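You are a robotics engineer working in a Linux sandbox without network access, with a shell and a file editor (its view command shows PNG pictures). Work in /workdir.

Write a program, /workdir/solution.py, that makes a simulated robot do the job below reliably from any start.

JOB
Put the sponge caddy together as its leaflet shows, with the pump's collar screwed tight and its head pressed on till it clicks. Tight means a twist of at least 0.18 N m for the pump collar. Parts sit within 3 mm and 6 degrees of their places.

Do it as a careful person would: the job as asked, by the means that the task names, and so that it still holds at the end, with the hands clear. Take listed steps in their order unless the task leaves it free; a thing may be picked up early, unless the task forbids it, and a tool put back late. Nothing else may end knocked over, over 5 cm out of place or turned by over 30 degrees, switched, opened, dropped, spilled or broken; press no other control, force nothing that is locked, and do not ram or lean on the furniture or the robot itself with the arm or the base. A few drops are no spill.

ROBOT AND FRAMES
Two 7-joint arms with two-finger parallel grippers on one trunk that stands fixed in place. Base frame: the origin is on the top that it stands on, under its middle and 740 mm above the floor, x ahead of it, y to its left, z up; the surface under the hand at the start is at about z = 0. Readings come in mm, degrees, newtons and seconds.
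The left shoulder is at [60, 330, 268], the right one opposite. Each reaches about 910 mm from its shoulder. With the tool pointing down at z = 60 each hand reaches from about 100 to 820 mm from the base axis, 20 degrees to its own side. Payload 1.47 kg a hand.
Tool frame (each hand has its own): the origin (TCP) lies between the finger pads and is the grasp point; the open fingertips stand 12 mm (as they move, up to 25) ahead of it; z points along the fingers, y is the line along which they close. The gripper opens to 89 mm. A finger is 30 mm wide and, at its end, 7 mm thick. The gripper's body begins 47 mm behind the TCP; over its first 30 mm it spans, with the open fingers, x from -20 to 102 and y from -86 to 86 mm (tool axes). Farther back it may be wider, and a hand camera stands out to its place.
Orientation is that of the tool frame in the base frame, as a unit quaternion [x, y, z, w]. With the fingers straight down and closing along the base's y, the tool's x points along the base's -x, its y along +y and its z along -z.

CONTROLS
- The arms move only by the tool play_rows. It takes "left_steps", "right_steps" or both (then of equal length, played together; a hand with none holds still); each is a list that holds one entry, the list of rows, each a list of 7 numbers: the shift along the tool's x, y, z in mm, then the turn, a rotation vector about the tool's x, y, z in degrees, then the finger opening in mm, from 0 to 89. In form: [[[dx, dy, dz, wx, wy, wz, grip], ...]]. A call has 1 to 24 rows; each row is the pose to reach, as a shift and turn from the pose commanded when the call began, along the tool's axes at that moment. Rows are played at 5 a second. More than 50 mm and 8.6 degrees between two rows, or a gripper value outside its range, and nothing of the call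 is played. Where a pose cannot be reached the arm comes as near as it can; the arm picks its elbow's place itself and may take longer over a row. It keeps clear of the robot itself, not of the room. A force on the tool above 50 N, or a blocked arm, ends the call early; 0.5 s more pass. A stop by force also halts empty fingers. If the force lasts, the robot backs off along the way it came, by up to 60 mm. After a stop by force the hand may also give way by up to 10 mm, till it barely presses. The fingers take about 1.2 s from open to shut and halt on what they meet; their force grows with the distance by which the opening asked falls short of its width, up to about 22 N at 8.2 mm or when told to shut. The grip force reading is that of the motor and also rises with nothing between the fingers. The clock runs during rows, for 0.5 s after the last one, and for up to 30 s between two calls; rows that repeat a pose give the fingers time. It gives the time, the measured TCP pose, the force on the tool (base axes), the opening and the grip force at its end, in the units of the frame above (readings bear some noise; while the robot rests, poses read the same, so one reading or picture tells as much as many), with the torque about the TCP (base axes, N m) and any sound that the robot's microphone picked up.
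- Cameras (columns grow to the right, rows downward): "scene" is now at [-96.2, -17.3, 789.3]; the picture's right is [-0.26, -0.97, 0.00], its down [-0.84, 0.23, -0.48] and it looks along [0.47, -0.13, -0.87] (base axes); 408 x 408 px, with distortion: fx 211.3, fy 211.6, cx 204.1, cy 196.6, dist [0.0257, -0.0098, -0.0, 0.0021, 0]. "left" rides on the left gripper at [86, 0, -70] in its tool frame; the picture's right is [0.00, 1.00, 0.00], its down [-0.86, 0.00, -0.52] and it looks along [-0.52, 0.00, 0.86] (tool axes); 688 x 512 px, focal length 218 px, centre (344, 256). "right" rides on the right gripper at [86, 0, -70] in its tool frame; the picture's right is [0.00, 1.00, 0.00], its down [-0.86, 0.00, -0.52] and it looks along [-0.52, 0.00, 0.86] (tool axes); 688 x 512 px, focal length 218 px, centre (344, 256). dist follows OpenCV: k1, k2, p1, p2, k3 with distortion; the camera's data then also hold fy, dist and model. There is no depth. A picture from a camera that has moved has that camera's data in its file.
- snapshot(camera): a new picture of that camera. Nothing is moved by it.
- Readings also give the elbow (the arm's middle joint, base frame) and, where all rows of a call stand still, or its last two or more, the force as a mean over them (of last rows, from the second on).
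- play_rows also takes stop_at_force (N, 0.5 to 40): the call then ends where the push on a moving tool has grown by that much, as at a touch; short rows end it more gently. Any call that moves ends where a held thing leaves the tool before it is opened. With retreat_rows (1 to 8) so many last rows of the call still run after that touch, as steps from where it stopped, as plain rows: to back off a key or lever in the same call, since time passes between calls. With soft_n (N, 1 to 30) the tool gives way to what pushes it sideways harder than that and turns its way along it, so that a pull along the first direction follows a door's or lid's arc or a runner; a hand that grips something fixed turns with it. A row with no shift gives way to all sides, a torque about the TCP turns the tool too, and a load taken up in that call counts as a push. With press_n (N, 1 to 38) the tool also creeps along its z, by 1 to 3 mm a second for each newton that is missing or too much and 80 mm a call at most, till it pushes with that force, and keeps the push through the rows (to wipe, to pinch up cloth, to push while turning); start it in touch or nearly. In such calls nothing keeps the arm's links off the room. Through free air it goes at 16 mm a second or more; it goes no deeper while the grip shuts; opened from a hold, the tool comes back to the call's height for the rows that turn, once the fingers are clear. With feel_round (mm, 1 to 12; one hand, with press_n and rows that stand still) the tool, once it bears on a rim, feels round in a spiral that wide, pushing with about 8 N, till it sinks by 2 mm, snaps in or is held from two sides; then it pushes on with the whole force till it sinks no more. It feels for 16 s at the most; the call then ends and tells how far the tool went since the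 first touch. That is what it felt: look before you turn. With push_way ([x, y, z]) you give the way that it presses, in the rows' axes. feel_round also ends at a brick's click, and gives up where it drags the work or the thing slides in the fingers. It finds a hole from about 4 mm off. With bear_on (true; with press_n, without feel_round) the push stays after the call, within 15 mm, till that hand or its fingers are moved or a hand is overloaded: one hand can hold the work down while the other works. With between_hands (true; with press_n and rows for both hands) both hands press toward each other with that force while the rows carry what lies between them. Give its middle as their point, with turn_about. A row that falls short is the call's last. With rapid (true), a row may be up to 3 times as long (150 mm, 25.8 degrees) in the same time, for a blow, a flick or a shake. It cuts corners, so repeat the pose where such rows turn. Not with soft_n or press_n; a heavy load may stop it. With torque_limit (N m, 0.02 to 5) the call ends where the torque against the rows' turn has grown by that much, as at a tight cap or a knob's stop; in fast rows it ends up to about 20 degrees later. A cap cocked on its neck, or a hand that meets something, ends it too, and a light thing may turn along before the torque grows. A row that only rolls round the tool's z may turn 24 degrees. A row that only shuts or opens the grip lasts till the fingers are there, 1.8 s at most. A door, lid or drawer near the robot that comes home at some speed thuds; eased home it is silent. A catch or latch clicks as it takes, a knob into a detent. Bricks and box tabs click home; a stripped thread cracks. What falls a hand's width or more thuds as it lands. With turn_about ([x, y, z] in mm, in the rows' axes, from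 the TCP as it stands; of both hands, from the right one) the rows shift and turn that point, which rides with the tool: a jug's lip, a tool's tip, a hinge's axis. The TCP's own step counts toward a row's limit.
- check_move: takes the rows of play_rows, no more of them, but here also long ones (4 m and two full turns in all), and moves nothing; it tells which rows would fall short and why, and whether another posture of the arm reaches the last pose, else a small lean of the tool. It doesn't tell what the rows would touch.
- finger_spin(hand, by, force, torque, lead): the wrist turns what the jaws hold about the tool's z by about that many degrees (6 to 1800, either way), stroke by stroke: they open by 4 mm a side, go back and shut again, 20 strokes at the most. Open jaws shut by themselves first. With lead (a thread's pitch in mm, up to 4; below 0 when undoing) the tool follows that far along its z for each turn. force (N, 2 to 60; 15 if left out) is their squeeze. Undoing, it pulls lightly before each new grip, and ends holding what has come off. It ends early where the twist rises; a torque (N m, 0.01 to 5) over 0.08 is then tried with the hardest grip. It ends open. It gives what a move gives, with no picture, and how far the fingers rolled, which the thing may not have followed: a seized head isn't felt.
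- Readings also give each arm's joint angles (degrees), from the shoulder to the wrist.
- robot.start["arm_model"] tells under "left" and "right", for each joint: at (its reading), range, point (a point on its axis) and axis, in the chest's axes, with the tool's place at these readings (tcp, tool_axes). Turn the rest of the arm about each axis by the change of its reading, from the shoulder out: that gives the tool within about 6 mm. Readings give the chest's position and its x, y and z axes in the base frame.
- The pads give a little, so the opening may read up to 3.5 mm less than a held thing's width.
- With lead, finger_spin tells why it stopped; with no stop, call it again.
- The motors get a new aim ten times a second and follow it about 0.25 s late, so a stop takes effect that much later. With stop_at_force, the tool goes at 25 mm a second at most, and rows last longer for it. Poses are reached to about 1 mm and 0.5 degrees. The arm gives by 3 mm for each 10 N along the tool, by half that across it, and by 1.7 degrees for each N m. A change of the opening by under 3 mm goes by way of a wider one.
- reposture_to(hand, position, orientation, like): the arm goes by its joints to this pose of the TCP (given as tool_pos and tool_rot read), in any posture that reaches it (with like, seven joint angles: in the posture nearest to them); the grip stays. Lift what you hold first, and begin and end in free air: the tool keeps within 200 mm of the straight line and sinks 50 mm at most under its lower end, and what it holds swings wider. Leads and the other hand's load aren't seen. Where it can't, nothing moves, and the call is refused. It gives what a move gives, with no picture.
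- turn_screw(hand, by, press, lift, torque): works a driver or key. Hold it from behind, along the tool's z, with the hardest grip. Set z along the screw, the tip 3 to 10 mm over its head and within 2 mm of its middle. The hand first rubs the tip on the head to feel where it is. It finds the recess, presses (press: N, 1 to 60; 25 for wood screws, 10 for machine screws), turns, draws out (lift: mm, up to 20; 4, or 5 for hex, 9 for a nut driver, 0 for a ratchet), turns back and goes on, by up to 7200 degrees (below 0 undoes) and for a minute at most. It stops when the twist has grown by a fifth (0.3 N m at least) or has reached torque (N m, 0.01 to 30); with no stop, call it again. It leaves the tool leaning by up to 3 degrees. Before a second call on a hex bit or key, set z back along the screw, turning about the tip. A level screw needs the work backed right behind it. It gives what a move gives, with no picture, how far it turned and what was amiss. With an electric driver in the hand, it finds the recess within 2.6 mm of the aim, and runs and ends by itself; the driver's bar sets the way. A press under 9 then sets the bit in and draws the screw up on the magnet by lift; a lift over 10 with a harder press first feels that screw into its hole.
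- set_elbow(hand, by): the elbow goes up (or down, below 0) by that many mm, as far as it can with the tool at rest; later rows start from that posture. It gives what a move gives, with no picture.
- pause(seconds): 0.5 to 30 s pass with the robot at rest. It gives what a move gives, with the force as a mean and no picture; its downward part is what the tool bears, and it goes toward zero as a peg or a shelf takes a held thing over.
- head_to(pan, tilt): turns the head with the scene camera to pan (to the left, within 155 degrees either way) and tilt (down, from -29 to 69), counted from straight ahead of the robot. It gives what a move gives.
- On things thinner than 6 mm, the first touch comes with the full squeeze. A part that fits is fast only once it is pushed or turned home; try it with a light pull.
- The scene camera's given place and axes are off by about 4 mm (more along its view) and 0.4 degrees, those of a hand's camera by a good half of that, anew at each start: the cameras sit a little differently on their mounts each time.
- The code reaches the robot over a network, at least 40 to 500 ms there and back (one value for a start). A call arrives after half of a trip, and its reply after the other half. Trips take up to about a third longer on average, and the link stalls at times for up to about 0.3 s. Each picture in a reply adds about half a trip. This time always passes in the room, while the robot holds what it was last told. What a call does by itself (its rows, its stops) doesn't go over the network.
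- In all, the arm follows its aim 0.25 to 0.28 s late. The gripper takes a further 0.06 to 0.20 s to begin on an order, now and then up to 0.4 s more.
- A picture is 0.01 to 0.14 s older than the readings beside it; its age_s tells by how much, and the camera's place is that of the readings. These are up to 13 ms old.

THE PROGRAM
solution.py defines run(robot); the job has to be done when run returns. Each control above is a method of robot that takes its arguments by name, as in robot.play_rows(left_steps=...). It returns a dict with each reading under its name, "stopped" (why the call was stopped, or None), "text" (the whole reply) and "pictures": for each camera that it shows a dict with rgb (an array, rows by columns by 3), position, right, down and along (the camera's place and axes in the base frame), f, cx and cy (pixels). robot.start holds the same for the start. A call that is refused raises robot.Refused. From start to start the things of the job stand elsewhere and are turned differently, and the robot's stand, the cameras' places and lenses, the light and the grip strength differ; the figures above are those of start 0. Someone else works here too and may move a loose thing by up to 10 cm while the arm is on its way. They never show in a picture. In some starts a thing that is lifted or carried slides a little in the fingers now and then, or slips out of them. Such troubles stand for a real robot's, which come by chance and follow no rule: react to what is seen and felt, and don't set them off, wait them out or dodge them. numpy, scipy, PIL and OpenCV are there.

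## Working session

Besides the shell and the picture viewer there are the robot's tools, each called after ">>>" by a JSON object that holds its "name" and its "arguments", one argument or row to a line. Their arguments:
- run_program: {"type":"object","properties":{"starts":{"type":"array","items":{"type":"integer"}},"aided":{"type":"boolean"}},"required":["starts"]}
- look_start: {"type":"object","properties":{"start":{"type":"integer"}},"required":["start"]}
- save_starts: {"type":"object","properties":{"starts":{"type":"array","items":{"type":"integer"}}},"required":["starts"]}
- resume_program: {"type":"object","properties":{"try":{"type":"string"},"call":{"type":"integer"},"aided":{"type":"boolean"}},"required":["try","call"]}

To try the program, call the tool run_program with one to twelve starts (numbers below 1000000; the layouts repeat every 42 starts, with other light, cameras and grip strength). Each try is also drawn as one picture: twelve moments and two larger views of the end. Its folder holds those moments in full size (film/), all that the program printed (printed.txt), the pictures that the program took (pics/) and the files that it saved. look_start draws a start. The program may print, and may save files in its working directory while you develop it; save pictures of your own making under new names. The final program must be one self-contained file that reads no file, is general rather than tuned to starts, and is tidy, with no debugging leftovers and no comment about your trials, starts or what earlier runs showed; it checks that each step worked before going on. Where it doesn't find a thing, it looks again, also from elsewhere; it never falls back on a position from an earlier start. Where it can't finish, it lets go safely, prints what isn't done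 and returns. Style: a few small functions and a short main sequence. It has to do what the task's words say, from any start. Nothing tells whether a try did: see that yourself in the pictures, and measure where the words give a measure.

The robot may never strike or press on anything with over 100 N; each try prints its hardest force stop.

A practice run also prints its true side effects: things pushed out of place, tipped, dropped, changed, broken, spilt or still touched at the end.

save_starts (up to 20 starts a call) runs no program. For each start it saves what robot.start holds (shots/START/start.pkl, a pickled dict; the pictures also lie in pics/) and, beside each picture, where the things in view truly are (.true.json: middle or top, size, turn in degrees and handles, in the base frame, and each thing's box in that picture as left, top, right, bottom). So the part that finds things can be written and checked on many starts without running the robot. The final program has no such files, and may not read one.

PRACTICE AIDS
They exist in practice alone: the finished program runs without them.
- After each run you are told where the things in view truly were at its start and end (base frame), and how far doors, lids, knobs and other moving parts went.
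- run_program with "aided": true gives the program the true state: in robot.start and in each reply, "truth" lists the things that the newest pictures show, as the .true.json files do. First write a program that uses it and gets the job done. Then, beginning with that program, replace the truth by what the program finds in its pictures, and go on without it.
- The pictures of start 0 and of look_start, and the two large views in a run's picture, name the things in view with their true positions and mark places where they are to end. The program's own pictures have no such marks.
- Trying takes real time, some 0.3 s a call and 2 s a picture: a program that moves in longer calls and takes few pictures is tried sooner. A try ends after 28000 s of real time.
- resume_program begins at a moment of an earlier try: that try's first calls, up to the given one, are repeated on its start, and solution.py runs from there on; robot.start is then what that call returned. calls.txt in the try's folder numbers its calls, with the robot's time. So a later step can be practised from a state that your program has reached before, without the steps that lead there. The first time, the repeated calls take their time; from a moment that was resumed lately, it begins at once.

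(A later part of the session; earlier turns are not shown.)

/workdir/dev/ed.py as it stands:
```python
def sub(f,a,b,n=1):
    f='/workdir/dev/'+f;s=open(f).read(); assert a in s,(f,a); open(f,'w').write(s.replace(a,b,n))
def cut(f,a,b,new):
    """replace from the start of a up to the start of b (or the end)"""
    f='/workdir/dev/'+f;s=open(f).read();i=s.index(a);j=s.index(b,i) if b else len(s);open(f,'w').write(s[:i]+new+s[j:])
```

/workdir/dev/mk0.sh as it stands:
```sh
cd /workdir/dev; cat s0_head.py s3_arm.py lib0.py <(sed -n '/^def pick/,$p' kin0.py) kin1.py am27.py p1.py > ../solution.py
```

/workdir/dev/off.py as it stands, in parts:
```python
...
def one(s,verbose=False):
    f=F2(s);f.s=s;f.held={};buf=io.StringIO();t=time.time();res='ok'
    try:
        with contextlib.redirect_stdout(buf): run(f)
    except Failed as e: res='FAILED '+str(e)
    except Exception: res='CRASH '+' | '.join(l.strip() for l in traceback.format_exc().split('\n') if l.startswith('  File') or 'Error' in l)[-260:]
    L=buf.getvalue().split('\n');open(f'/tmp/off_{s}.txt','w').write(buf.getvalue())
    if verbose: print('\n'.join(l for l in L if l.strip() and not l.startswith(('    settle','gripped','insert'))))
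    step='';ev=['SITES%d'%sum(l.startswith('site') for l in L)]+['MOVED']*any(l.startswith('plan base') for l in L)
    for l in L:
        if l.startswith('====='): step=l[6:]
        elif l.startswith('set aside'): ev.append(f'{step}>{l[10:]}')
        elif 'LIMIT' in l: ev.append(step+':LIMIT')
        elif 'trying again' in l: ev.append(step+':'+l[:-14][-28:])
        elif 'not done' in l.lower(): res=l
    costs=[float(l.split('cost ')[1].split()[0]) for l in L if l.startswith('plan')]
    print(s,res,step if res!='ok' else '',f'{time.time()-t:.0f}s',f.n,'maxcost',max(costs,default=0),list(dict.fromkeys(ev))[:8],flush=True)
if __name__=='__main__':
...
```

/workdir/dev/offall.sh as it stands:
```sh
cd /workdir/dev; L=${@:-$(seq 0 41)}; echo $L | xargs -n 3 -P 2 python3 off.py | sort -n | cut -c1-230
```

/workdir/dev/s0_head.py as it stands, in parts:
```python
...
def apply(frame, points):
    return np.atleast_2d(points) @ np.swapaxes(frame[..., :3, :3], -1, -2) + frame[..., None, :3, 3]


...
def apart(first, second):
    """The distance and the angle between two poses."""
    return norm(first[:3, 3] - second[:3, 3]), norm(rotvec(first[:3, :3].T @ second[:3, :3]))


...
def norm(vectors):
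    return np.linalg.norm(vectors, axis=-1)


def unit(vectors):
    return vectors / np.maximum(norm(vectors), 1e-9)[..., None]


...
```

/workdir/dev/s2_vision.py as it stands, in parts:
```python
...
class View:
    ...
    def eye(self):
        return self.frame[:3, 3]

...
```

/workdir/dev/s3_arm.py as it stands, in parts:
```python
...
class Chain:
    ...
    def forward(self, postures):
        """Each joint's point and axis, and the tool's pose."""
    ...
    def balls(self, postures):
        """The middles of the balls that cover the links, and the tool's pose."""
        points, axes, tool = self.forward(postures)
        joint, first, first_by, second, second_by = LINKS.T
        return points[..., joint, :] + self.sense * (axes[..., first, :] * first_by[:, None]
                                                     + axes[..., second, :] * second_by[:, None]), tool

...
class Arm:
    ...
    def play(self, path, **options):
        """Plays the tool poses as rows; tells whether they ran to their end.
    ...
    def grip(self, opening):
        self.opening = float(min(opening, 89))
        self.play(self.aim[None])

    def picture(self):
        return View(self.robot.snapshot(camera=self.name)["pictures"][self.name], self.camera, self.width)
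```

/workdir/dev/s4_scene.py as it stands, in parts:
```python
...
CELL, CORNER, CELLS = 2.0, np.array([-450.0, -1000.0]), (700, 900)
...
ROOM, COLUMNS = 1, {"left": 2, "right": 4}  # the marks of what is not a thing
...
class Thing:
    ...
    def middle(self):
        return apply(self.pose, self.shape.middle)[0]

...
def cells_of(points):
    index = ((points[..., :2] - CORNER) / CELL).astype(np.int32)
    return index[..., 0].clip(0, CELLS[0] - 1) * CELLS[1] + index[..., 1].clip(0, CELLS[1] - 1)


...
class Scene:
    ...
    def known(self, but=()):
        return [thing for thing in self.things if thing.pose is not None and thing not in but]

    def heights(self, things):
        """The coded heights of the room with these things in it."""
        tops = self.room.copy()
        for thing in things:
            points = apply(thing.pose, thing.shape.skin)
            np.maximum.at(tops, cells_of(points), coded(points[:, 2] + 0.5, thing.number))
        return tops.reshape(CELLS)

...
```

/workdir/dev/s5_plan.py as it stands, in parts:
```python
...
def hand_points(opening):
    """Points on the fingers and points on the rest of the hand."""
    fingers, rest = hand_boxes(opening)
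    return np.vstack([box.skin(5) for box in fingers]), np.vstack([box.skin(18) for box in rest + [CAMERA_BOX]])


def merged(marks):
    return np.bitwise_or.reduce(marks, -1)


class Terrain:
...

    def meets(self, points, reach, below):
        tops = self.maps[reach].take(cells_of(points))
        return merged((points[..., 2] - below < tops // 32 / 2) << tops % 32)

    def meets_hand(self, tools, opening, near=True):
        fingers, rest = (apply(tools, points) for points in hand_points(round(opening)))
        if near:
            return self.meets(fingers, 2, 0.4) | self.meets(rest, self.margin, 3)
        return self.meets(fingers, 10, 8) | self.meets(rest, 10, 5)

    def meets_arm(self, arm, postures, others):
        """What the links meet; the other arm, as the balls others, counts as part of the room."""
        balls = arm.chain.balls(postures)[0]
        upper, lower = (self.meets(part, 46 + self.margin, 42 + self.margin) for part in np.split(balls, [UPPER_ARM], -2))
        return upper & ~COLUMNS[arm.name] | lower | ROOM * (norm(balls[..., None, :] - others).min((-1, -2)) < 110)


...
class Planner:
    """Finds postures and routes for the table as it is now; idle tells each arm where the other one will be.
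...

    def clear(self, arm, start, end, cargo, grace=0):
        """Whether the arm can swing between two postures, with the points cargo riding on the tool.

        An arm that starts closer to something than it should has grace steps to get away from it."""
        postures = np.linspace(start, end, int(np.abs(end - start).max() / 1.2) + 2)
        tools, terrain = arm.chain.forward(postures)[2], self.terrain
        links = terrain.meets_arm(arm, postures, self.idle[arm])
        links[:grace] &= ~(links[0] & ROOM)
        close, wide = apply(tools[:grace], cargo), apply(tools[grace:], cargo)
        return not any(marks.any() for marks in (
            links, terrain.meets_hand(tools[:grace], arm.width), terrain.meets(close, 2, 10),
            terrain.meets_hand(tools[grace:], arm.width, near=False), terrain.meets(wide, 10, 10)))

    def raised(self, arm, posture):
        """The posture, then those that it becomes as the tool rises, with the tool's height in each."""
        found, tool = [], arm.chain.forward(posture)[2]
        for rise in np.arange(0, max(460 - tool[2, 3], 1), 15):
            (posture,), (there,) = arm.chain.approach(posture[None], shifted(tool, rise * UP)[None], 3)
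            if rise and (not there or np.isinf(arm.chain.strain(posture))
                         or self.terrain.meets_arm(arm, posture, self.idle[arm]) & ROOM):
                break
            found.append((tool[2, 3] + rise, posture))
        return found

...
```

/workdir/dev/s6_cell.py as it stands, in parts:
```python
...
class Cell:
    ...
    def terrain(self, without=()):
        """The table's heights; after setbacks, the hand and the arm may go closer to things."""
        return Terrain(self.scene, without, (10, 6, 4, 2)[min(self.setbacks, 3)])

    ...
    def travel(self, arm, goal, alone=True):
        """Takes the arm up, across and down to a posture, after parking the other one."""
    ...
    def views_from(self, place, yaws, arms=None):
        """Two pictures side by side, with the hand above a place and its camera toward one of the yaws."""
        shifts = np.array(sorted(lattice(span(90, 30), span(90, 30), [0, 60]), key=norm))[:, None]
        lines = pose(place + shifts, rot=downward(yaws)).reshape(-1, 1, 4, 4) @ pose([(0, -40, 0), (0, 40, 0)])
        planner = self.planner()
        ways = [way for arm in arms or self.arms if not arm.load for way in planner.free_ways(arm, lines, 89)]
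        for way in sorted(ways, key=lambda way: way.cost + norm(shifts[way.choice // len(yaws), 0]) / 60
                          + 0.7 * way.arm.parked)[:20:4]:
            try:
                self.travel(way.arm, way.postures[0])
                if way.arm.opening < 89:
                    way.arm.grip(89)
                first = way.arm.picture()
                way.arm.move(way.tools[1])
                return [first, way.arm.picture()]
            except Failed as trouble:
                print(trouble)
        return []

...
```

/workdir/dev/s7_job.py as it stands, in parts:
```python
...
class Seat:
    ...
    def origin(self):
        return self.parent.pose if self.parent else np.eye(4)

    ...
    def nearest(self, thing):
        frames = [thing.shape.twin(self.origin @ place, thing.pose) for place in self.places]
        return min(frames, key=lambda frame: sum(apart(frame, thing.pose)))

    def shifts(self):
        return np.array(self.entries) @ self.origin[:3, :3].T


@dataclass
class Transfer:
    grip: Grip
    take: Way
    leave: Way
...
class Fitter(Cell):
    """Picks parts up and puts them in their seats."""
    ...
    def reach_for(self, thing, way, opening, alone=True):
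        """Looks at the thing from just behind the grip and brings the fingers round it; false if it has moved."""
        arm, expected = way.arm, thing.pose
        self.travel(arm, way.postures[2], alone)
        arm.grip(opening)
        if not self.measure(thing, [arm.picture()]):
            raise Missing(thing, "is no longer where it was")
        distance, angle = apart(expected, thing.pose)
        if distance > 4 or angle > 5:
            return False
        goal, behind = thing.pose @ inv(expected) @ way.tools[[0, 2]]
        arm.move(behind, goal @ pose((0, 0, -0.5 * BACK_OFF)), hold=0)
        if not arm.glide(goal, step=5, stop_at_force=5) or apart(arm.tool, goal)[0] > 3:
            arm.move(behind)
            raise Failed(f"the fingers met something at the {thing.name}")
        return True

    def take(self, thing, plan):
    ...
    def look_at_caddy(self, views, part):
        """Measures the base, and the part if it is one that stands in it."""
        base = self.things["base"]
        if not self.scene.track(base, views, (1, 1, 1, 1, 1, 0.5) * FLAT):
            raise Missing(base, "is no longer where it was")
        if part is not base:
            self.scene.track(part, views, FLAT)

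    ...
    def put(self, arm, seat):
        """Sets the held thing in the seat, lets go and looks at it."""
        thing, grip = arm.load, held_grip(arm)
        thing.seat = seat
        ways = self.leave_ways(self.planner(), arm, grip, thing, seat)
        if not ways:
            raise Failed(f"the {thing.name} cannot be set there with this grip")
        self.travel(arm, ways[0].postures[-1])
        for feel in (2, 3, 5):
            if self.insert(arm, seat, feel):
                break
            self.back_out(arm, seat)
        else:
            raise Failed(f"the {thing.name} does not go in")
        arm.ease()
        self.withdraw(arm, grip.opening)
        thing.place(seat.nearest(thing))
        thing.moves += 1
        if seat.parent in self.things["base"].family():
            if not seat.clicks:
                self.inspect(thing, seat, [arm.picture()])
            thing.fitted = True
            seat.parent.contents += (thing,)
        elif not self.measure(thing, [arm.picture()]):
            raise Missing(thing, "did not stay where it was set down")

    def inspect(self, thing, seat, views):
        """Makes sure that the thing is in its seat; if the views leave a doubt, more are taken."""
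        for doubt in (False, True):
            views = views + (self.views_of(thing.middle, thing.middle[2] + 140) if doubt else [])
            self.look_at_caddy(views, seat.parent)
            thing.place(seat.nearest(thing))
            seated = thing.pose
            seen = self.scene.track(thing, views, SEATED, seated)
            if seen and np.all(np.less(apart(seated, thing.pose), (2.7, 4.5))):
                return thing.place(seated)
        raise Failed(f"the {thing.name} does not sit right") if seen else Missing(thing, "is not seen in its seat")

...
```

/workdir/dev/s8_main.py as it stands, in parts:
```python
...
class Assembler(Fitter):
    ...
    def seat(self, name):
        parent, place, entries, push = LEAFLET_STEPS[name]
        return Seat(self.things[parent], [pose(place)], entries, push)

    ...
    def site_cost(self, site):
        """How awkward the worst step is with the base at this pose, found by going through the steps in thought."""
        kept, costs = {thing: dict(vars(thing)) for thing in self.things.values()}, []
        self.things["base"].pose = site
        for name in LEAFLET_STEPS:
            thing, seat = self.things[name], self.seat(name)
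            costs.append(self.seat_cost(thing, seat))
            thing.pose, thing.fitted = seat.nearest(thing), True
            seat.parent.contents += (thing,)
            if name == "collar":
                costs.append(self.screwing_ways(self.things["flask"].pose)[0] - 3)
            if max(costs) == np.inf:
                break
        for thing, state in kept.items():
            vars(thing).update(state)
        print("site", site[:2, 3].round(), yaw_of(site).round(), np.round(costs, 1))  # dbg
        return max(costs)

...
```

View /workdir/dev/leaf.png

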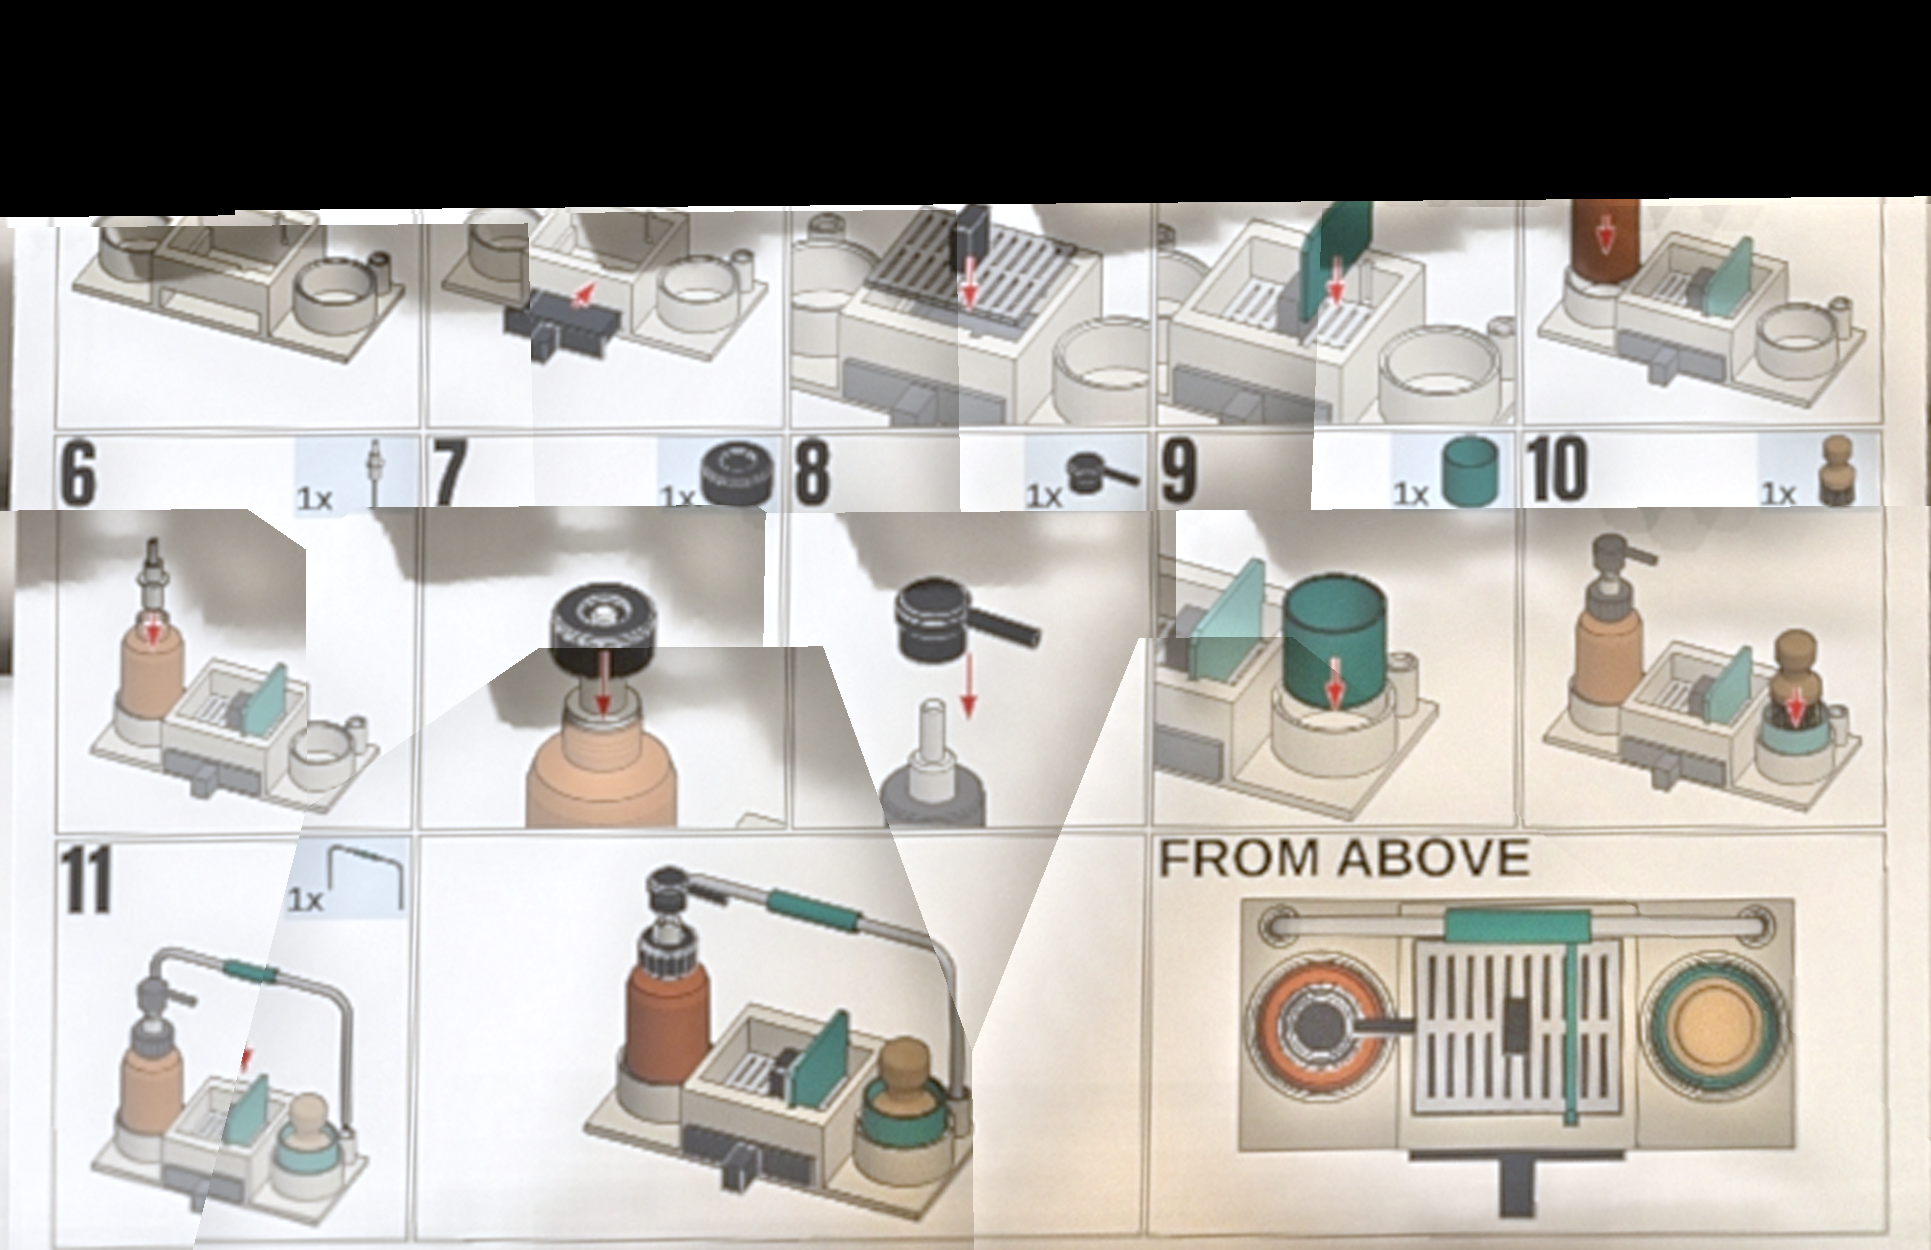

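```bash
cd /workdir/dev; python - <<'EOF'
from ed import *
sub('s7_job.py','''        return np.array(self.entries) @ self.origin[:3, :3].T
''','''        return np.array(self.entries) @ self.origin[:3, :3].T

    def receive(self, thing):
        """Counts the thing as fitted here. A round one is then taken to face the same way as the base."""
        thing.pose, thing.fitted = self.origin @ self.places[0], True
        self.parent.contents += (thing,)
''')
sub('s7_job.py','''            thing.fitted = True
            seat.parent.contents += (thing,)
''','''            else:  # dbg
                self.look_at_caddy(v := [arm.picture()], thing)  # dbg
            seat.receive(thing)
''')
sub('s8_main.py','''            thing.pose, thing.fitted = seat.nearest(thing), True
            seat.parent.contents += (thing,)
''','''            seat.receive(thing)
''')
sub('s7_job.py','''            if seen and np.all(np.less(apart(seated, thing.pose), (2.7, 4.5))):
''','''            depth = (thing.pose - seated)[:3, 3] @ unit(seat.shifts()[-1])
            if seen and np.all(np.less((depth, *apart(seated, thing.pose)), (2.5, 5, 5.5))):
''')
EOF
time bash offall.sh
```

```text
Still running in the background as job /tmp/bash_jobs.1000/5d76566fa4c0 (pid 6364).
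```

```bash
cat /tmp/bash_jobs.1000/5d76566fa4c0/rc; cat /tmp/bash_jobs.1000/5d76566fa4c0/stdout /tmp/bash_jobs.1000/5d76566fa4c0/stderr; ls /tmp/off_*.txt | wc -l; pgrep -af off.py
```

```text
0
0 ok  27s 414 maxcost 11.6 ['SITES2', 'MOVED', 'pan>pan', 'pan>pot']
1 ok  21s 380 maxcost 4.1 ['SITES1', 'pan>pan', 'pan>brush']
2 ok  27s 443 maxcost 6.7 ['SITES2', 'MOVED', 'pan>pan', 'pan>flask', 'pan>head']
3 ok  58s 379 maxcost 3.1 ['SITES7', 'MOVED', '>head']
4 ok  20s 377 maxcost 3.7 ['SITES2', 'MOVED', 'pan>flask']
5 ok  128s 506 maxcost 6.8 ['SITES13', 'MOVED', '>collar', '>head', 'pan>pan', 'pan>collar', 'pan>head']
6 NOT DONE the work does not get on pan 88s 728 maxcost 2.5 ['SITES1', 'pan>pan']
7 ok  15s 358 maxcost 2.2 ['SITES2', 'MOVED']
8 ok  19s 391 maxcost 4.3 ['SITES1', 'pan>pan', 'pan>brush']
9 ok  16s 387 maxcost 2.5 ['SITES2', 'MOVED', 'pan>pan']
10 NOT DONE the work does not get on pan 68s 787 maxcost 4.2 ['SITES2', 'MOVED', 'pan>pan']
11 ok  74s 472 maxcost 6.8 ['SITES13', 'MOVED', '>flask', '>head', 'pan>pan', 'pan>head']
12 ok  23s 402 maxcost 5.0 ['SITES1', 'pan>pan', 'pan>pot', 'collar>collar', 'collar:d can get hold of the collar']
13 NOT DONE the work does not get on pan 55s 791 maxcost 4.5 ['SITES6', 'MOVED', 'pan>pan']
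14 ok  21s 355 maxcost 3.3 ['SITES1', 'head>head']
15 ok  72s 418 maxcost 4.3 ['SITES1', 'pan>pan', 'pan:free route for the right arm', 'pan>flask', 'head>head']
16 ok  21s 381 maxcost 3.7 ['SITES1', 'pan>pan', 'pan>brush']
17 NOT DONE the work does not get on pan 62s 757 maxcost 1.1 ['SITES1', 'pan>pan']
18 ok  18s 356 maxcost 3.2 ['SITES1', 'head>brush']
19 ok  24s 419 maxcost 3.7 ['SITES1', 'pan>pan', 'pan>pot', 'head>brush']
20 ok  22s 415 maxcost 7.1 ['SITES1', 'pan>pan', 'pan>flask', 'pan>head']
21 ok  23s 389 maxcost 4.5 ['SITES1', 'pan>pan', 'pan>brush']
22 ok  21s 406 maxcost 6.1 ['SITES1', 'pan>pan', 'pan>collar', 'pan>head']
23 ok  22s 386 maxcost 4.4 ['SITES1', 'pan>pan', 'pan>brush']
24 ok  43s 423 maxcost 4.8 ['SITES6', 'MOVED', 'pan>pan', 'pan>grid']
25 ok  37s 422 maxcost 6.1 ['SITES5', 'MOVED', '>flask', 'pan>pan']
26 ok  18s 351 maxcost 2.8 ['SITES2', 'MOVED']
27 NOT DONE there is no free route for the right arm pan 107s 3 maxcost 3.7 ['SITES1', 'pan>pan', 'pan:free route for the right arm']
28 ok  52s 354 maxcost 4.8 ['SITES9', 'MOVED']
29 ok  44s 439 maxcost 10.6 ['SITES2', 'MOVED', '>flask', '>pot', 'head>head', 'head:and can get hold of the head']
30 ok  15s 357 maxcost 2.7 ['SITES1', 'pan>pan']
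31 ok  58s 447 maxcost 3.2 ['SITES7', 'MOVED', '>brush', 'pan>pan', 'pot>pot']
32 ok  22s 406 maxcost 6.5 ['SITES1', 'pan>pan', 'pan>brush', 'pan>collar']
33 NOT DONE there is no free route for the right arm pan 103s 9 maxcost 2.2 ['SITES1', 'pan>pan', 'pan:free route for the right arm']
34 ok  18s 383 maxcost 4.1 ['SITES1', 'pan>pan', 'pan>collar']
35 ok  18s 383 maxcost 2.1 ['SITES2', 'MOVED', 'pan>pan']
36 NOT DONE there is no free route for the right arm pan 111s 3 maxcost 2.7 ['SITES1', 'pan>pan', 'pan:free route for the right arm']
37 NOT DONE there is no free route for the left arm pan 69s 8 maxcost 2.6 ['SITES1', 'pan>pan', 'pan: free route for the left arm']
38 ok  50s 358 maxcost 3.2 ['SITES1', 'pan>pan', 'pan:free route for the right arm']
39 ok  17s 383 maxcost 4.5 ['SITES1', 'pan>pan', 'pan>pot']
40 NOT DONE no hand can get hold of the head head 92s 345 maxcost 4.3 ['SITES13', 'MOVED', '>collar', ': be set there with this grip', 'pan>pan', 'pan>flask', 'head>head', 'head:and can get hold of the head']
41 ok  35s 383 maxcost 4.5 ['SITES2', 'MOVED', 'pan>pan', 'grid:free route for the right arm']

real	15m38.907s
user	29m12.688s
sys	0m19.592s
42
```

```bash
cd /workdir/dev; for s in 6 10 13 17; do echo "== $s"; grep '^plan\|^site' /tmp/off_$s.txt | sed -n '1,5p' | cut -c1-170; done; for s in 27 33 36 37 15 38 41; do echo "== $s"; grep -v '^insert\|^gripped' /tmp/off_$s.txt | grep -B1 -m1 route | cut -c1-170; done; cat fake.py
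```

```text
== 6
site [ 417. -239.] -93.0 [ 1.   0.4  1.1  0.1  0.2  0.1 -1.4  0.5  0.4  0.3  0.3]
plan pan left grip 2.0 cost 2.4 (0, [73, 35, 0, 103, 0, 42, 18], 0) (0, [71, 29, 0, 113, 0, 38, 71], 0)
plan pan left grip 2.0 cost 2.5 (0, [71, 29, 0, 113, 0, 38, 71], 0) (0, [71, 29, 0, 113, 0, 38, 71], 0)
plan pan left grip 2.0 cost 2.5 (0, [71, 29, 0, 113, 0, 38, 71], 0) (0, [71, 29, 0, 113, 0, 38, 71], 0)
plan pan left grip 2.0 cost 2.5 (0, [71, 29, 0, 113, 0, 38, 71], 0) (0, [71, 29, 0, 113, 0, 38, 71], 0)
== 10
site [ 412. -384.] -83.0 [inf]
site [ 410. -295.] -100.0 [ 0.6  1.   1.7  0.2  0.3  0.2 -1.   0.5  0.5  0.3  0.3]
plan base left grip 1.0 cost 2.4 (30, [59, 67, 0, 52, 21, 35, -39], 0) (30, [54, 54, 0, 73, 37, 37, -73], 0)
plan pan right grip 2.5 cost 4.2 (15, [-73, -15, 0, 171, 16, 37, 27], 0) (15, [-47, 0, 0, 154, -7, 41, -11], 0)
plan pan right grip 0.0 cost 2.7 (0, [-41, -22, -35, 177, -31, 25, -16], 0) (0, [-30, -5, 0, 163, 0, 22, -30], 0)
== 13
site [ 225. -176.] 57.0 [0.9 0.2 0.8 0.8 0.9 0.9 inf]
site [ 272. -154.] -60.0 [inf]
site [273. -94.] -40.0 [inf]
site [ 272. -214.] -160.0 [ 0.5  0.1  0.7  0.1  0.2  0.1 -0.7  0.3  3.4  0.8  0.3]
site [ 272. -174.] -100.0 [ 3.4  0.2  0.8  0.1  0.1  0.1 -0.7  0.5  0.2  0.1  0.5]
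== 17
site [ 399. -235.] -90.0 [ 1.1  0.4  1.   0.1  0.2  0.1 -0.8  0.3  0.4  0.3  0.3]
plan pan right grip 0.0 cost 1.1 (0, [-22, -13, 0, 171, 0, 21, -3], 0) (0, [-21, -7, 0, 165, 0, 21, -21], 0)
plan pan right grip 0.0 cost 0.9 (0, [-21, -7, 0, 165, 0, 21, -21], 0) (0, [-21, -7, 0, 165, 0, 21, -21], 0)
plan pan right grip 0.0 cost 0.9 (0, [-21, -7, 0, 165, 0, 21, -21], 0) (0, [-21, -7, 0, 165, 0, 21, -21], 0)
plan pan right grip 0.0 cost 0.9 (0, [-21, -7, 0, 165, 0, 21, -21], 0) (0, [-21, -7, 0, 165, 0, 21, -21], 0)
== 27
plan pan left grip 2.0 cost 2.6 (0, [74, 58, 0, 61, 0, 61, -14], 0) (0, [70, 33, 0, 106, 0, 41, -110], 0)
there is no free route for the right arm; trying again
== 33
plan pan right grip 0.0 cost 1.6 (0, [-32, -15, 0, 174, 0, 21, -39], 0) (0, [67, -11, 0, 169, 0, 21, 67], 0)
there is no free route for the right arm; trying again
== 36
plan pan right grip 0.0 cost 1.4 (0, [-14, -4, 0, 162, 0, 22, 1], 0) (0, [-15, -13, 0, 171, 0, 21, 75], 0)
there is no free route for the right arm; trying again
== 37
plan pan left grip 0.0 cost 0.9 (0, [66, 60, 0, 58, 0, 62, -99], 0) (0, [79, 43, 0, 89, 0, 48, 109], 0)
there is no free route for the left arm; trying again
== 15
plan pan right grip 0.0 cost 2.7 (0, [-12, -23, -35, 177, -31, 25, -124], 0) (0, [63, 10, 0, 144, 0, 26, 63], 0)
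there is no free route for the right arm; trying again
== 38
plan pan left grip 0.0 cost 2.9 (0, [66, 74, 35, 39, -35, 74, -8], 0) (0, [54, 1, 0, 157, 0, 23, -126], 0)
there is no free route for the right arm; trying again
== 41
plan grid right grip 0.0 cost 1.8 (0, [18, 27, -35, 123, 26, 37, -30], 0) (0, [32, -5, 0, 156, 0, 30, -17], 0)
there is no free route for the right arm; trying again
"""kinematic stand-in for the robot, for planner tests"""
from dv import *
class Fake:
    class Refused(Exception): pass
    def __init__(s,n,verbose=False):
        s.start=tr.start(n);s.ch={h:Chain(s.start,h) for h in('left','right')};s.q={h:np.array(s.start[h+'_joint angles']) for h in s.ch};s.w={h:89. for h in s.ch};s.n=0;s.v=verbose
    def reply(s):
        r={'stopped':None,'text':''};s.n+=1
        for h in s.ch:
            T=s.ch[h].forward(s.q[h])[2]
            r.update({h+'_tool_pos':T[:3,3],h+'_tool_rot':Rotation.from_matrix(T[:3,:3]).as_quat(),h+'_joint angles':s.q[h],h+'_gripper_width':s.w[h],h+'_contact_force':np.zeros(3),h+'_wrist_torque':np.zeros(3)})
        return r
    def reposture_to(s,hand,position,orientation,like):
        if s.v: print('  swing',hand,np.round(position),np.round(like))
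        s.q[hand]=np.array(like);return s.reply()
    def play_rows(s,**kw):
        h='left' if 'left_steps' in kw else 'right';c=s.ch[h];T=c.forward(s.q[h])[2]
        for r in kw[h+'_steps'][0]:
            s.q[h]=c.approach(s.q[h][None],(T@pose(r[:3],rot=rotation(r[3:6])))[None],4)[0][0];s.w[h]=r[6]
            if (s.q[h]<c.limits[0]).any() or (s.q[h]>c.limits[1]).any(): print('  !!LIMIT',h,s.q[h].round())
        return s.reply()
    def snapshot(s,camera): 
        p=dict(s.start['pictures'][camera]);F=s.ch[camera].forward(s.q[camera])[2]@cams(0)[camera].mount
        p.update(position=F[:3,3],right=F[:3,0],down=F[:3,1],along=F[:3,2]);return {'pictures':{camera:p}}
```

```bash
cd /workdir/dev; cat > t21.py <<'EOF'
from off import *
import sys
_route=Planner.route
def rt(self,arm,goal,cargo):
    t=time.time()
    try: return _route(self,arm,goal,cargo)
    except Failed:
        T=self.terrain;out=sys.stderr
        def rep(tag,q):
            b,tool=arm.chain.balls(q)
            lm=[int(T.meets(b[k:k+1],46+T.margin,42+T.margin)) for k in range(len(b))]
            print(tag,q.round(),tool[:3,3].round(),'links',{k:m for k,m in enumerate(lm) if m&~COLUMNS[arm.name] or (m and k>=4)},'other',norm(b[:,None]-self.idle[arm]).min().round(),'hand',T.meets_hand(tool[None],arm.width),T.meets_hand(tool[None],arm.width,False),'cargo',T.meets(apply(tool[None],cargo),10,10),file=out)
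        ups,downs=self.raised(arm,arm.posture),self.raised(arm,goal)
        print(arm.name,f'{time.time()-t:.0f}s',file=out)
        rep('start',arm.posture);rep('up',ups[-1][1]);rep('goal',goal);rep('down',downs[-1][1])
        for nm,q in (('up',ups[-1][1]),('down',downs[-1][1])):
            ok=[self.clear(arm,q,q+d*np.eye(7)[j],cargo,10) for j in range(7) for d in (-25,25)]
            print(nm,np.int32(ok),file=out)
        raise SystemExit
Planner.route=rt
for s in sys.argv[1:]:
    print('==',s,file=sys.stderr)
    try: one(int(s))
    except SystemExit: pass
EOF
(python t21.py 27 33 36 37 > /tmp/a1 2>&1 & python t21.py 15 38 41 >/tmp/a2 2>&1; wait); cat /tmp/a1 /tmp/a2 | sed 's/  */ /g'
```

```text
== 27
right 10s
start [-52. -40. 24. 126. 15. 91. 147.] [ 344. -408. 360.] links {} other 385.0 hand [1] [1] cargo [0]
up [-53. -34. 22. 107. 13. 104. 149.] [ 344. -408. 450.] links {} other 388.0 hand [1] [1] cargo [0]
goal [-10. -21. 0. 84. 0. 117. -0.] [ 346. -380. 538.] links {} other 401.0 hand [0] [0] cargo [0]
down [-10. -21. 0. 84. 0. 117. -0.] [ 346. -380. 538.] links {} other 401.0 hand [0] [0] cargo [0]
up [0 0 0 0 0 0 0 0 0 0 0 0 0 0]
down [0 1 1 0 0 1 1 1 0 1 1 1 1 1]
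== 33
right 14s
start [-62. -12. 41. 110. 8. 80. 157.] [ 478. -449. 329.] links {} other 514.0 hand [0] [0] cargo [0]
up [-62. -5. 43. 84. 4. 99. 161.] [ 478. -449. 449.] links {} other 530.0 hand [0] [0] cargo [0]
goal [-32. -34. 0. 171. 0. 43. -39.] [ 270. -459. 97.] links {} other 473.0 hand [1] [1] cargo [0]
down [-32. -37. 0. 111. -0. 106. -39.] [ 270. -459. 457.] links {} other 471.0 hand [1] [1] cargo [0]
up [0 1 1 0 0 1 1 1 0 1 0 1 1 1]
down [0 0 0 0 0 0 0 0 0 0 0 0 0 0]
== 36
right 10s
start [-63. -27. 32. 116. 14. 88. 146.] [ 401. -457. 364.] links {} other 480.0 hand [1] [1] cargo [0]
up [-64. -21. 32. 96. 11. 102. 148.] [ 401. -457. 454.] links {} other 495.0 hand [1] [1] cargo [0]
goal [-14. -19. 0. 160. 0. 39. 1.] [ 356. -406. 97.] links {} other 490.0 hand [0] [0] cargo [0]
down [-14. -27. -0. 104. -0. 103. 1.] [ 356. -406. 457.] links {} other 488.0 hand [0] [0] cargo [0]
up [0 0 0 0 0 0 0 0 0 0 0 0 0 0]
down [0 1 1 1 0 1 1 1 0 1 1 1 1 1]
== 37
left 7s
start [ 64. -21. -36. 122. -13. 75. -147.] [425. 183. 297.] links {} other 392.0 hand [0] [0] cargo [0]
up [ 66. -15. -35. 93. -9. 99. -150.] [425. 183. 447.] links {} other 387.0 hand [0] [0] cargo [0]
goal [ 66. 55. 0. 55. -0. 70. -99.] [ 340. -306. 97.] links {} other 193.0 hand [1] [1] cargo [0]
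down [ 66. 55. 0. 41. -0. 84. -99.] [ 340. -306. 187.] links {} other 115.0 hand [1] [1] cargo [0]
up [0 1 1 1 0 1 1 1 1 1 1 1 1 1]
down [0 0 0 0 0 0 0 0 0 0 0 0 0 0]
== 15
right 18s
start [-59. -44. 19. 129. 13. 93. 136.] [ 296. -456. 361.] links {} other 424.0 hand [1] [1] cargo [0]
up [-60. -37. 17. 110. 11. 106. 137.] [ 296. -456. 451.] links {} other 450.0 hand [1] [1] cargo [0]
goal [ -13. -45. -30. 173. -27. 51. -125.] [ 242. -462. 97.] links {} other 489.0 hand [0] [0] cargo [0]
down [ -5. -43. -14. 112. -10. 110. -127.] [ 242. -462. 457.] links {} other 495.0 hand [0] [0] cargo [0]
up [0 0 0 0 0 0 0 0 0 0 0 0 0 0]
down [0 1 1 0 0 1 1 1 0 1 0 1 1 1]
== 38
right 11s
start [-53. -31. 23. 128. 12. 81. 146.] [ 371. -455. 321.] links {} other 285.0 hand [1] [1] cargo [0]
up [-54. -25. 22. 101. 9. 102. 148.] [ 371. -455. 456.] links {} other 284.0 hand [1] [1] cargo [0]
goal [-20. -21. 0. 84. 0. 117. 0.] [ 333. -429. 538.] links {} other 310.0 hand [0] [0] cargo [0]
down [-20. -21. 0. 84. 0. 117. 0.] [ 333. -429. 538.] links {} other 310.0 hand [0] [0] cargo [0]
up [0 0 0 0 0 0 0 0 0 0 0 0 0 0]
down [0 1 1 0 0 1 1 1 0 1 0 1 1 1]
== 41
right 7s
start [-20. -21. 0. 84. 0. 117. -0.] [ 333. -429. 538.] links {} other 489.0 hand [0] [0] cargo [0]
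up [-20. -21. 0. 84. 0. 117. -0.] [ 333. -429. 538.] links {} other 489.0 hand [0] [0] cargo [0]
goal [ 23. 18. -41. 122. 17. 46. -24.] [ 529. -472. 102.] links {} other 491.0 hand [1] [1] cargo [0]
down [ 23. 11. -48. 70. 8. 102. -18.] [ 529. -472. 447.] links {} other 495.0 hand [1] [1] cargo [0]
up [0 1 1 0 0 1 1 1 0 1 0 1 1 1]
down [0 0 0 0 0 0 0 0 0 0 0 0 0 0]
```

```bash
cd /workdir/dev; python - <<'EOF'
from ed import *
cut('s5_plan.py','    def clear(','    def raised(','''    def clear(self, arm, start, end, cargo, grace=0):
        """Whether the arm can swing between two postures, with the points cargo riding on the tool.

        An arm that starts closer to something than it should has grace steps to get away from it."""
        postures = np.linspace(start, end, int(np.abs(end - start).max() / 1.2) + 2)
        links = self.terrain.meets_arm(arm, postures, self.idle[arm])
        if links[grace:].any() or (links & ~links[0]).any():
            return False
        points = apply(arm.chain.forward(postures)[2], np.vstack([*hand_points(round(arm.width)), cargo]))
        crowding = np.count_nonzero(self.terrain.marks(points, 10, 8), 1)
        return not crowding[grace:].any() and crowding.max() == crowding[0]

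''')
sub('s5_plan.py','''    def meets(self, points, reach, below):
        tops = self.maps[reach].take(cells_of(points))
        return merged((points[..., 2] - below < tops // 32 / 2) << tops % 32)
''','''    def marks(self, points, reach, below):
        tops = self.maps[reach].take(cells_of(points))
        return (points[..., 2] - below < tops // 32 / 2) << tops % 32

    def meets(self, points, reach, below):
        return merged(self.marks(points, reach, below))
''')
sub('s7_job.py','''        self.travel(arm, way.postures[2], alone)
        arm.grip(opening)
''','''        arm.grip(min(opening, arm.opening))
        self.travel(arm, way.postures[2], alone)
        arm.grip(opening)
''')
sub('s3_arm.py','''        self.opening = float(min(opening, 89))
        self.play(self.aim[None])
''','''        if self.opening != min(opening, 89):
            self.opening = float(min(opening, 89))
            self.play(self.aim[None])
''')
sub('s6_cell.py','''                if way.arm.opening < 89:
                    way.arm.grip(89)
''','''                way.arm.grip(89)
''')
EOF
for s in 12 29 40; do echo "== $s"; grep -v '^insert\|^gripped\|^site\|stroke' /tmp/off_$s.txt | grep -B7 -m1 'get hold' | cut -c1-150; grep '^site' /tmp/off_$s.txt | cut -c1-100| tail -13; done
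cat > t22.py <<'EOF'
from off import *
ims=[]
_sa=Fitter.set_aside
def draw(self,thing):
    H=(self.scene.heights(self.scene.known())//32/2);im=cv2.applyColorMap(np.uint8(np.clip(H*1.5+40*(H>0),0,255)),cv2.COLORMAP_TURBO);im[H==0]=30
    for t in self.scene.known():
        c=((t.middle[:2]-CORNER)/CELL).astype(int)
        if t is thing: cv2.circle(im,(int(c[1]),int(c[0])),22,(255,255,255),1)
    im=im[200:620,200:720][::-1,::-1].copy();return im
def sa(self,thing,*a,**k):
    try: return _sa(self,thing,*a,**k)
    except Failed as e:
        if 'get hold' in str(e): ims.append(draw(self,thing));raise SystemExit
        raise
Fitter.set_aside=sa
for s in sys.argv[1:]:
    try: one(int(s))
    except SystemExit: pass
cv2.imwrite('a.png',np.hstack(ims))
EOF
python t22.py 12 29 40
```

```text
== 12
plan divider right grip 0.6 cost 1.7 (0, [-6, 12, 0, 133, 0, 36, -26], 0) (0, [24, -5, 0, 148, 0, 37, -149], 0)
===== flask
plan flask right grip 0.0 cost 0.3 (0, [49, 21, 0, 115, 0, 44, 18], 0) (0, [36, 5, 0, 136, 0, 39, -2], 0)
===== pump
plan pump right grip 0.0 cost 0.3 (0, [40, 21, 0, 106, 0, 53, -5], 0) (0, [36, -1, 0, 132, 0, 49, -2], 0)
===== collar
set aside collar
no hand can get hold of the collar; trying again
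site [ 400. -158.] -97.0 [ 0.6  0.4  1.   0.1  0.1  0.1 -0.7  0.4  0.3  0.2  0.4]
== 29
===== pump
plan pump right grip 0.0 cost 0.9 (0, [10, 8, 0, 124, 0, 48, -5], 0) (0, [20, -46, 0, 168, 0, 59, -5], 0)
===== collar
plan collar right grip 0.0 cost 0.8 (0, [-25, 11, 0, 142, 0, 27, 35], 0) (0, [20, -45, 0, 169, 0, 56, -5], 0)
screw 2.9 left [  72.   27.    0.  117. -132.   24.  -33.] [ 20. -45.   0. 169.  -0.  56.  70.] 0
===== head
set aside head
no hand can get hold of the head; trying again
site [ 199. -506.] 71.0 [1.7 1.1 1.6 0.4 0.3 0.4 inf]
site [ 356. -276.] -20.0 [ 1.8  0.3  0.9  0.1  0.2  0.2 -0.1  0.4  0.2  0.2  0.5]
== 40
===== pump
plan pump left grip 0.0 cost 0.3 (0, [60, 11, 0, 121, 0, 49, 0], 0) (0, [72, 9, 0, 119, 0, 52, -3], 0)
===== collar
plan collar left grip 0.0 cost 0.3 (0, [49, 26, 0, 119, 0, 35, 34], 0) (0, [72, 10, 0, 120, 0, 50, -3], 0)
screw 2.3 right [ 96. -19.   0. 176. -70.  60. -27.] [ 72.  10.   0. 120.  -0.  50.  72.] 0
===== head
set aside head
no hand can get hold of the head; trying again
site [ 258. -318.] -176.0 [inf]
site [ 253. -265.] -160.0 [ 1.   0.1  0.7  0.2  0.2  0.2 -0.3  0.3  inf]
site [ 313. -265.] -80.0 [inf]
site [ 193. -145.] -100.0 [inf]
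site [ 193. -105.] -80.0 [ 3.3  0.3  0.9  0.2  0.2  0.2 -1.9  0.3  0.1  0.1  0.5]
site [ 213. -205.] 180.0 [1.1 0.1 1.4 0.1 0.1 0.1 3.1 0.2 inf]
site [173. -65.] -60.0 [4.  0.3 0.9 0.3 0.2 0.3 inf]
site [ 253. -265.] -160.0 [ 1.   0.1  0.7  0.2  0.2  0.2 -0.3  0.3  inf]
site [ 213. -165.] -80.0 [ 4.4  0.3  0.8  0.2  0.2  0.2 -0.1  0.4  0.2  0.1  0.4]
site [ 273. -305.] -120.0 [inf]
site [ 313. -265.] -80.0 [inf]
site [ 173. -185.] 160.0 [1.1 1.  1.6 0.1 0.1 0.1 1.  0.2 3.6 1.  0.5]
site [173. -65.] 120.0 [ 1.3  0.3  0.9  0.1  0.1  0.1 -0.7  0.1  0.4  0.3  0.5]
```

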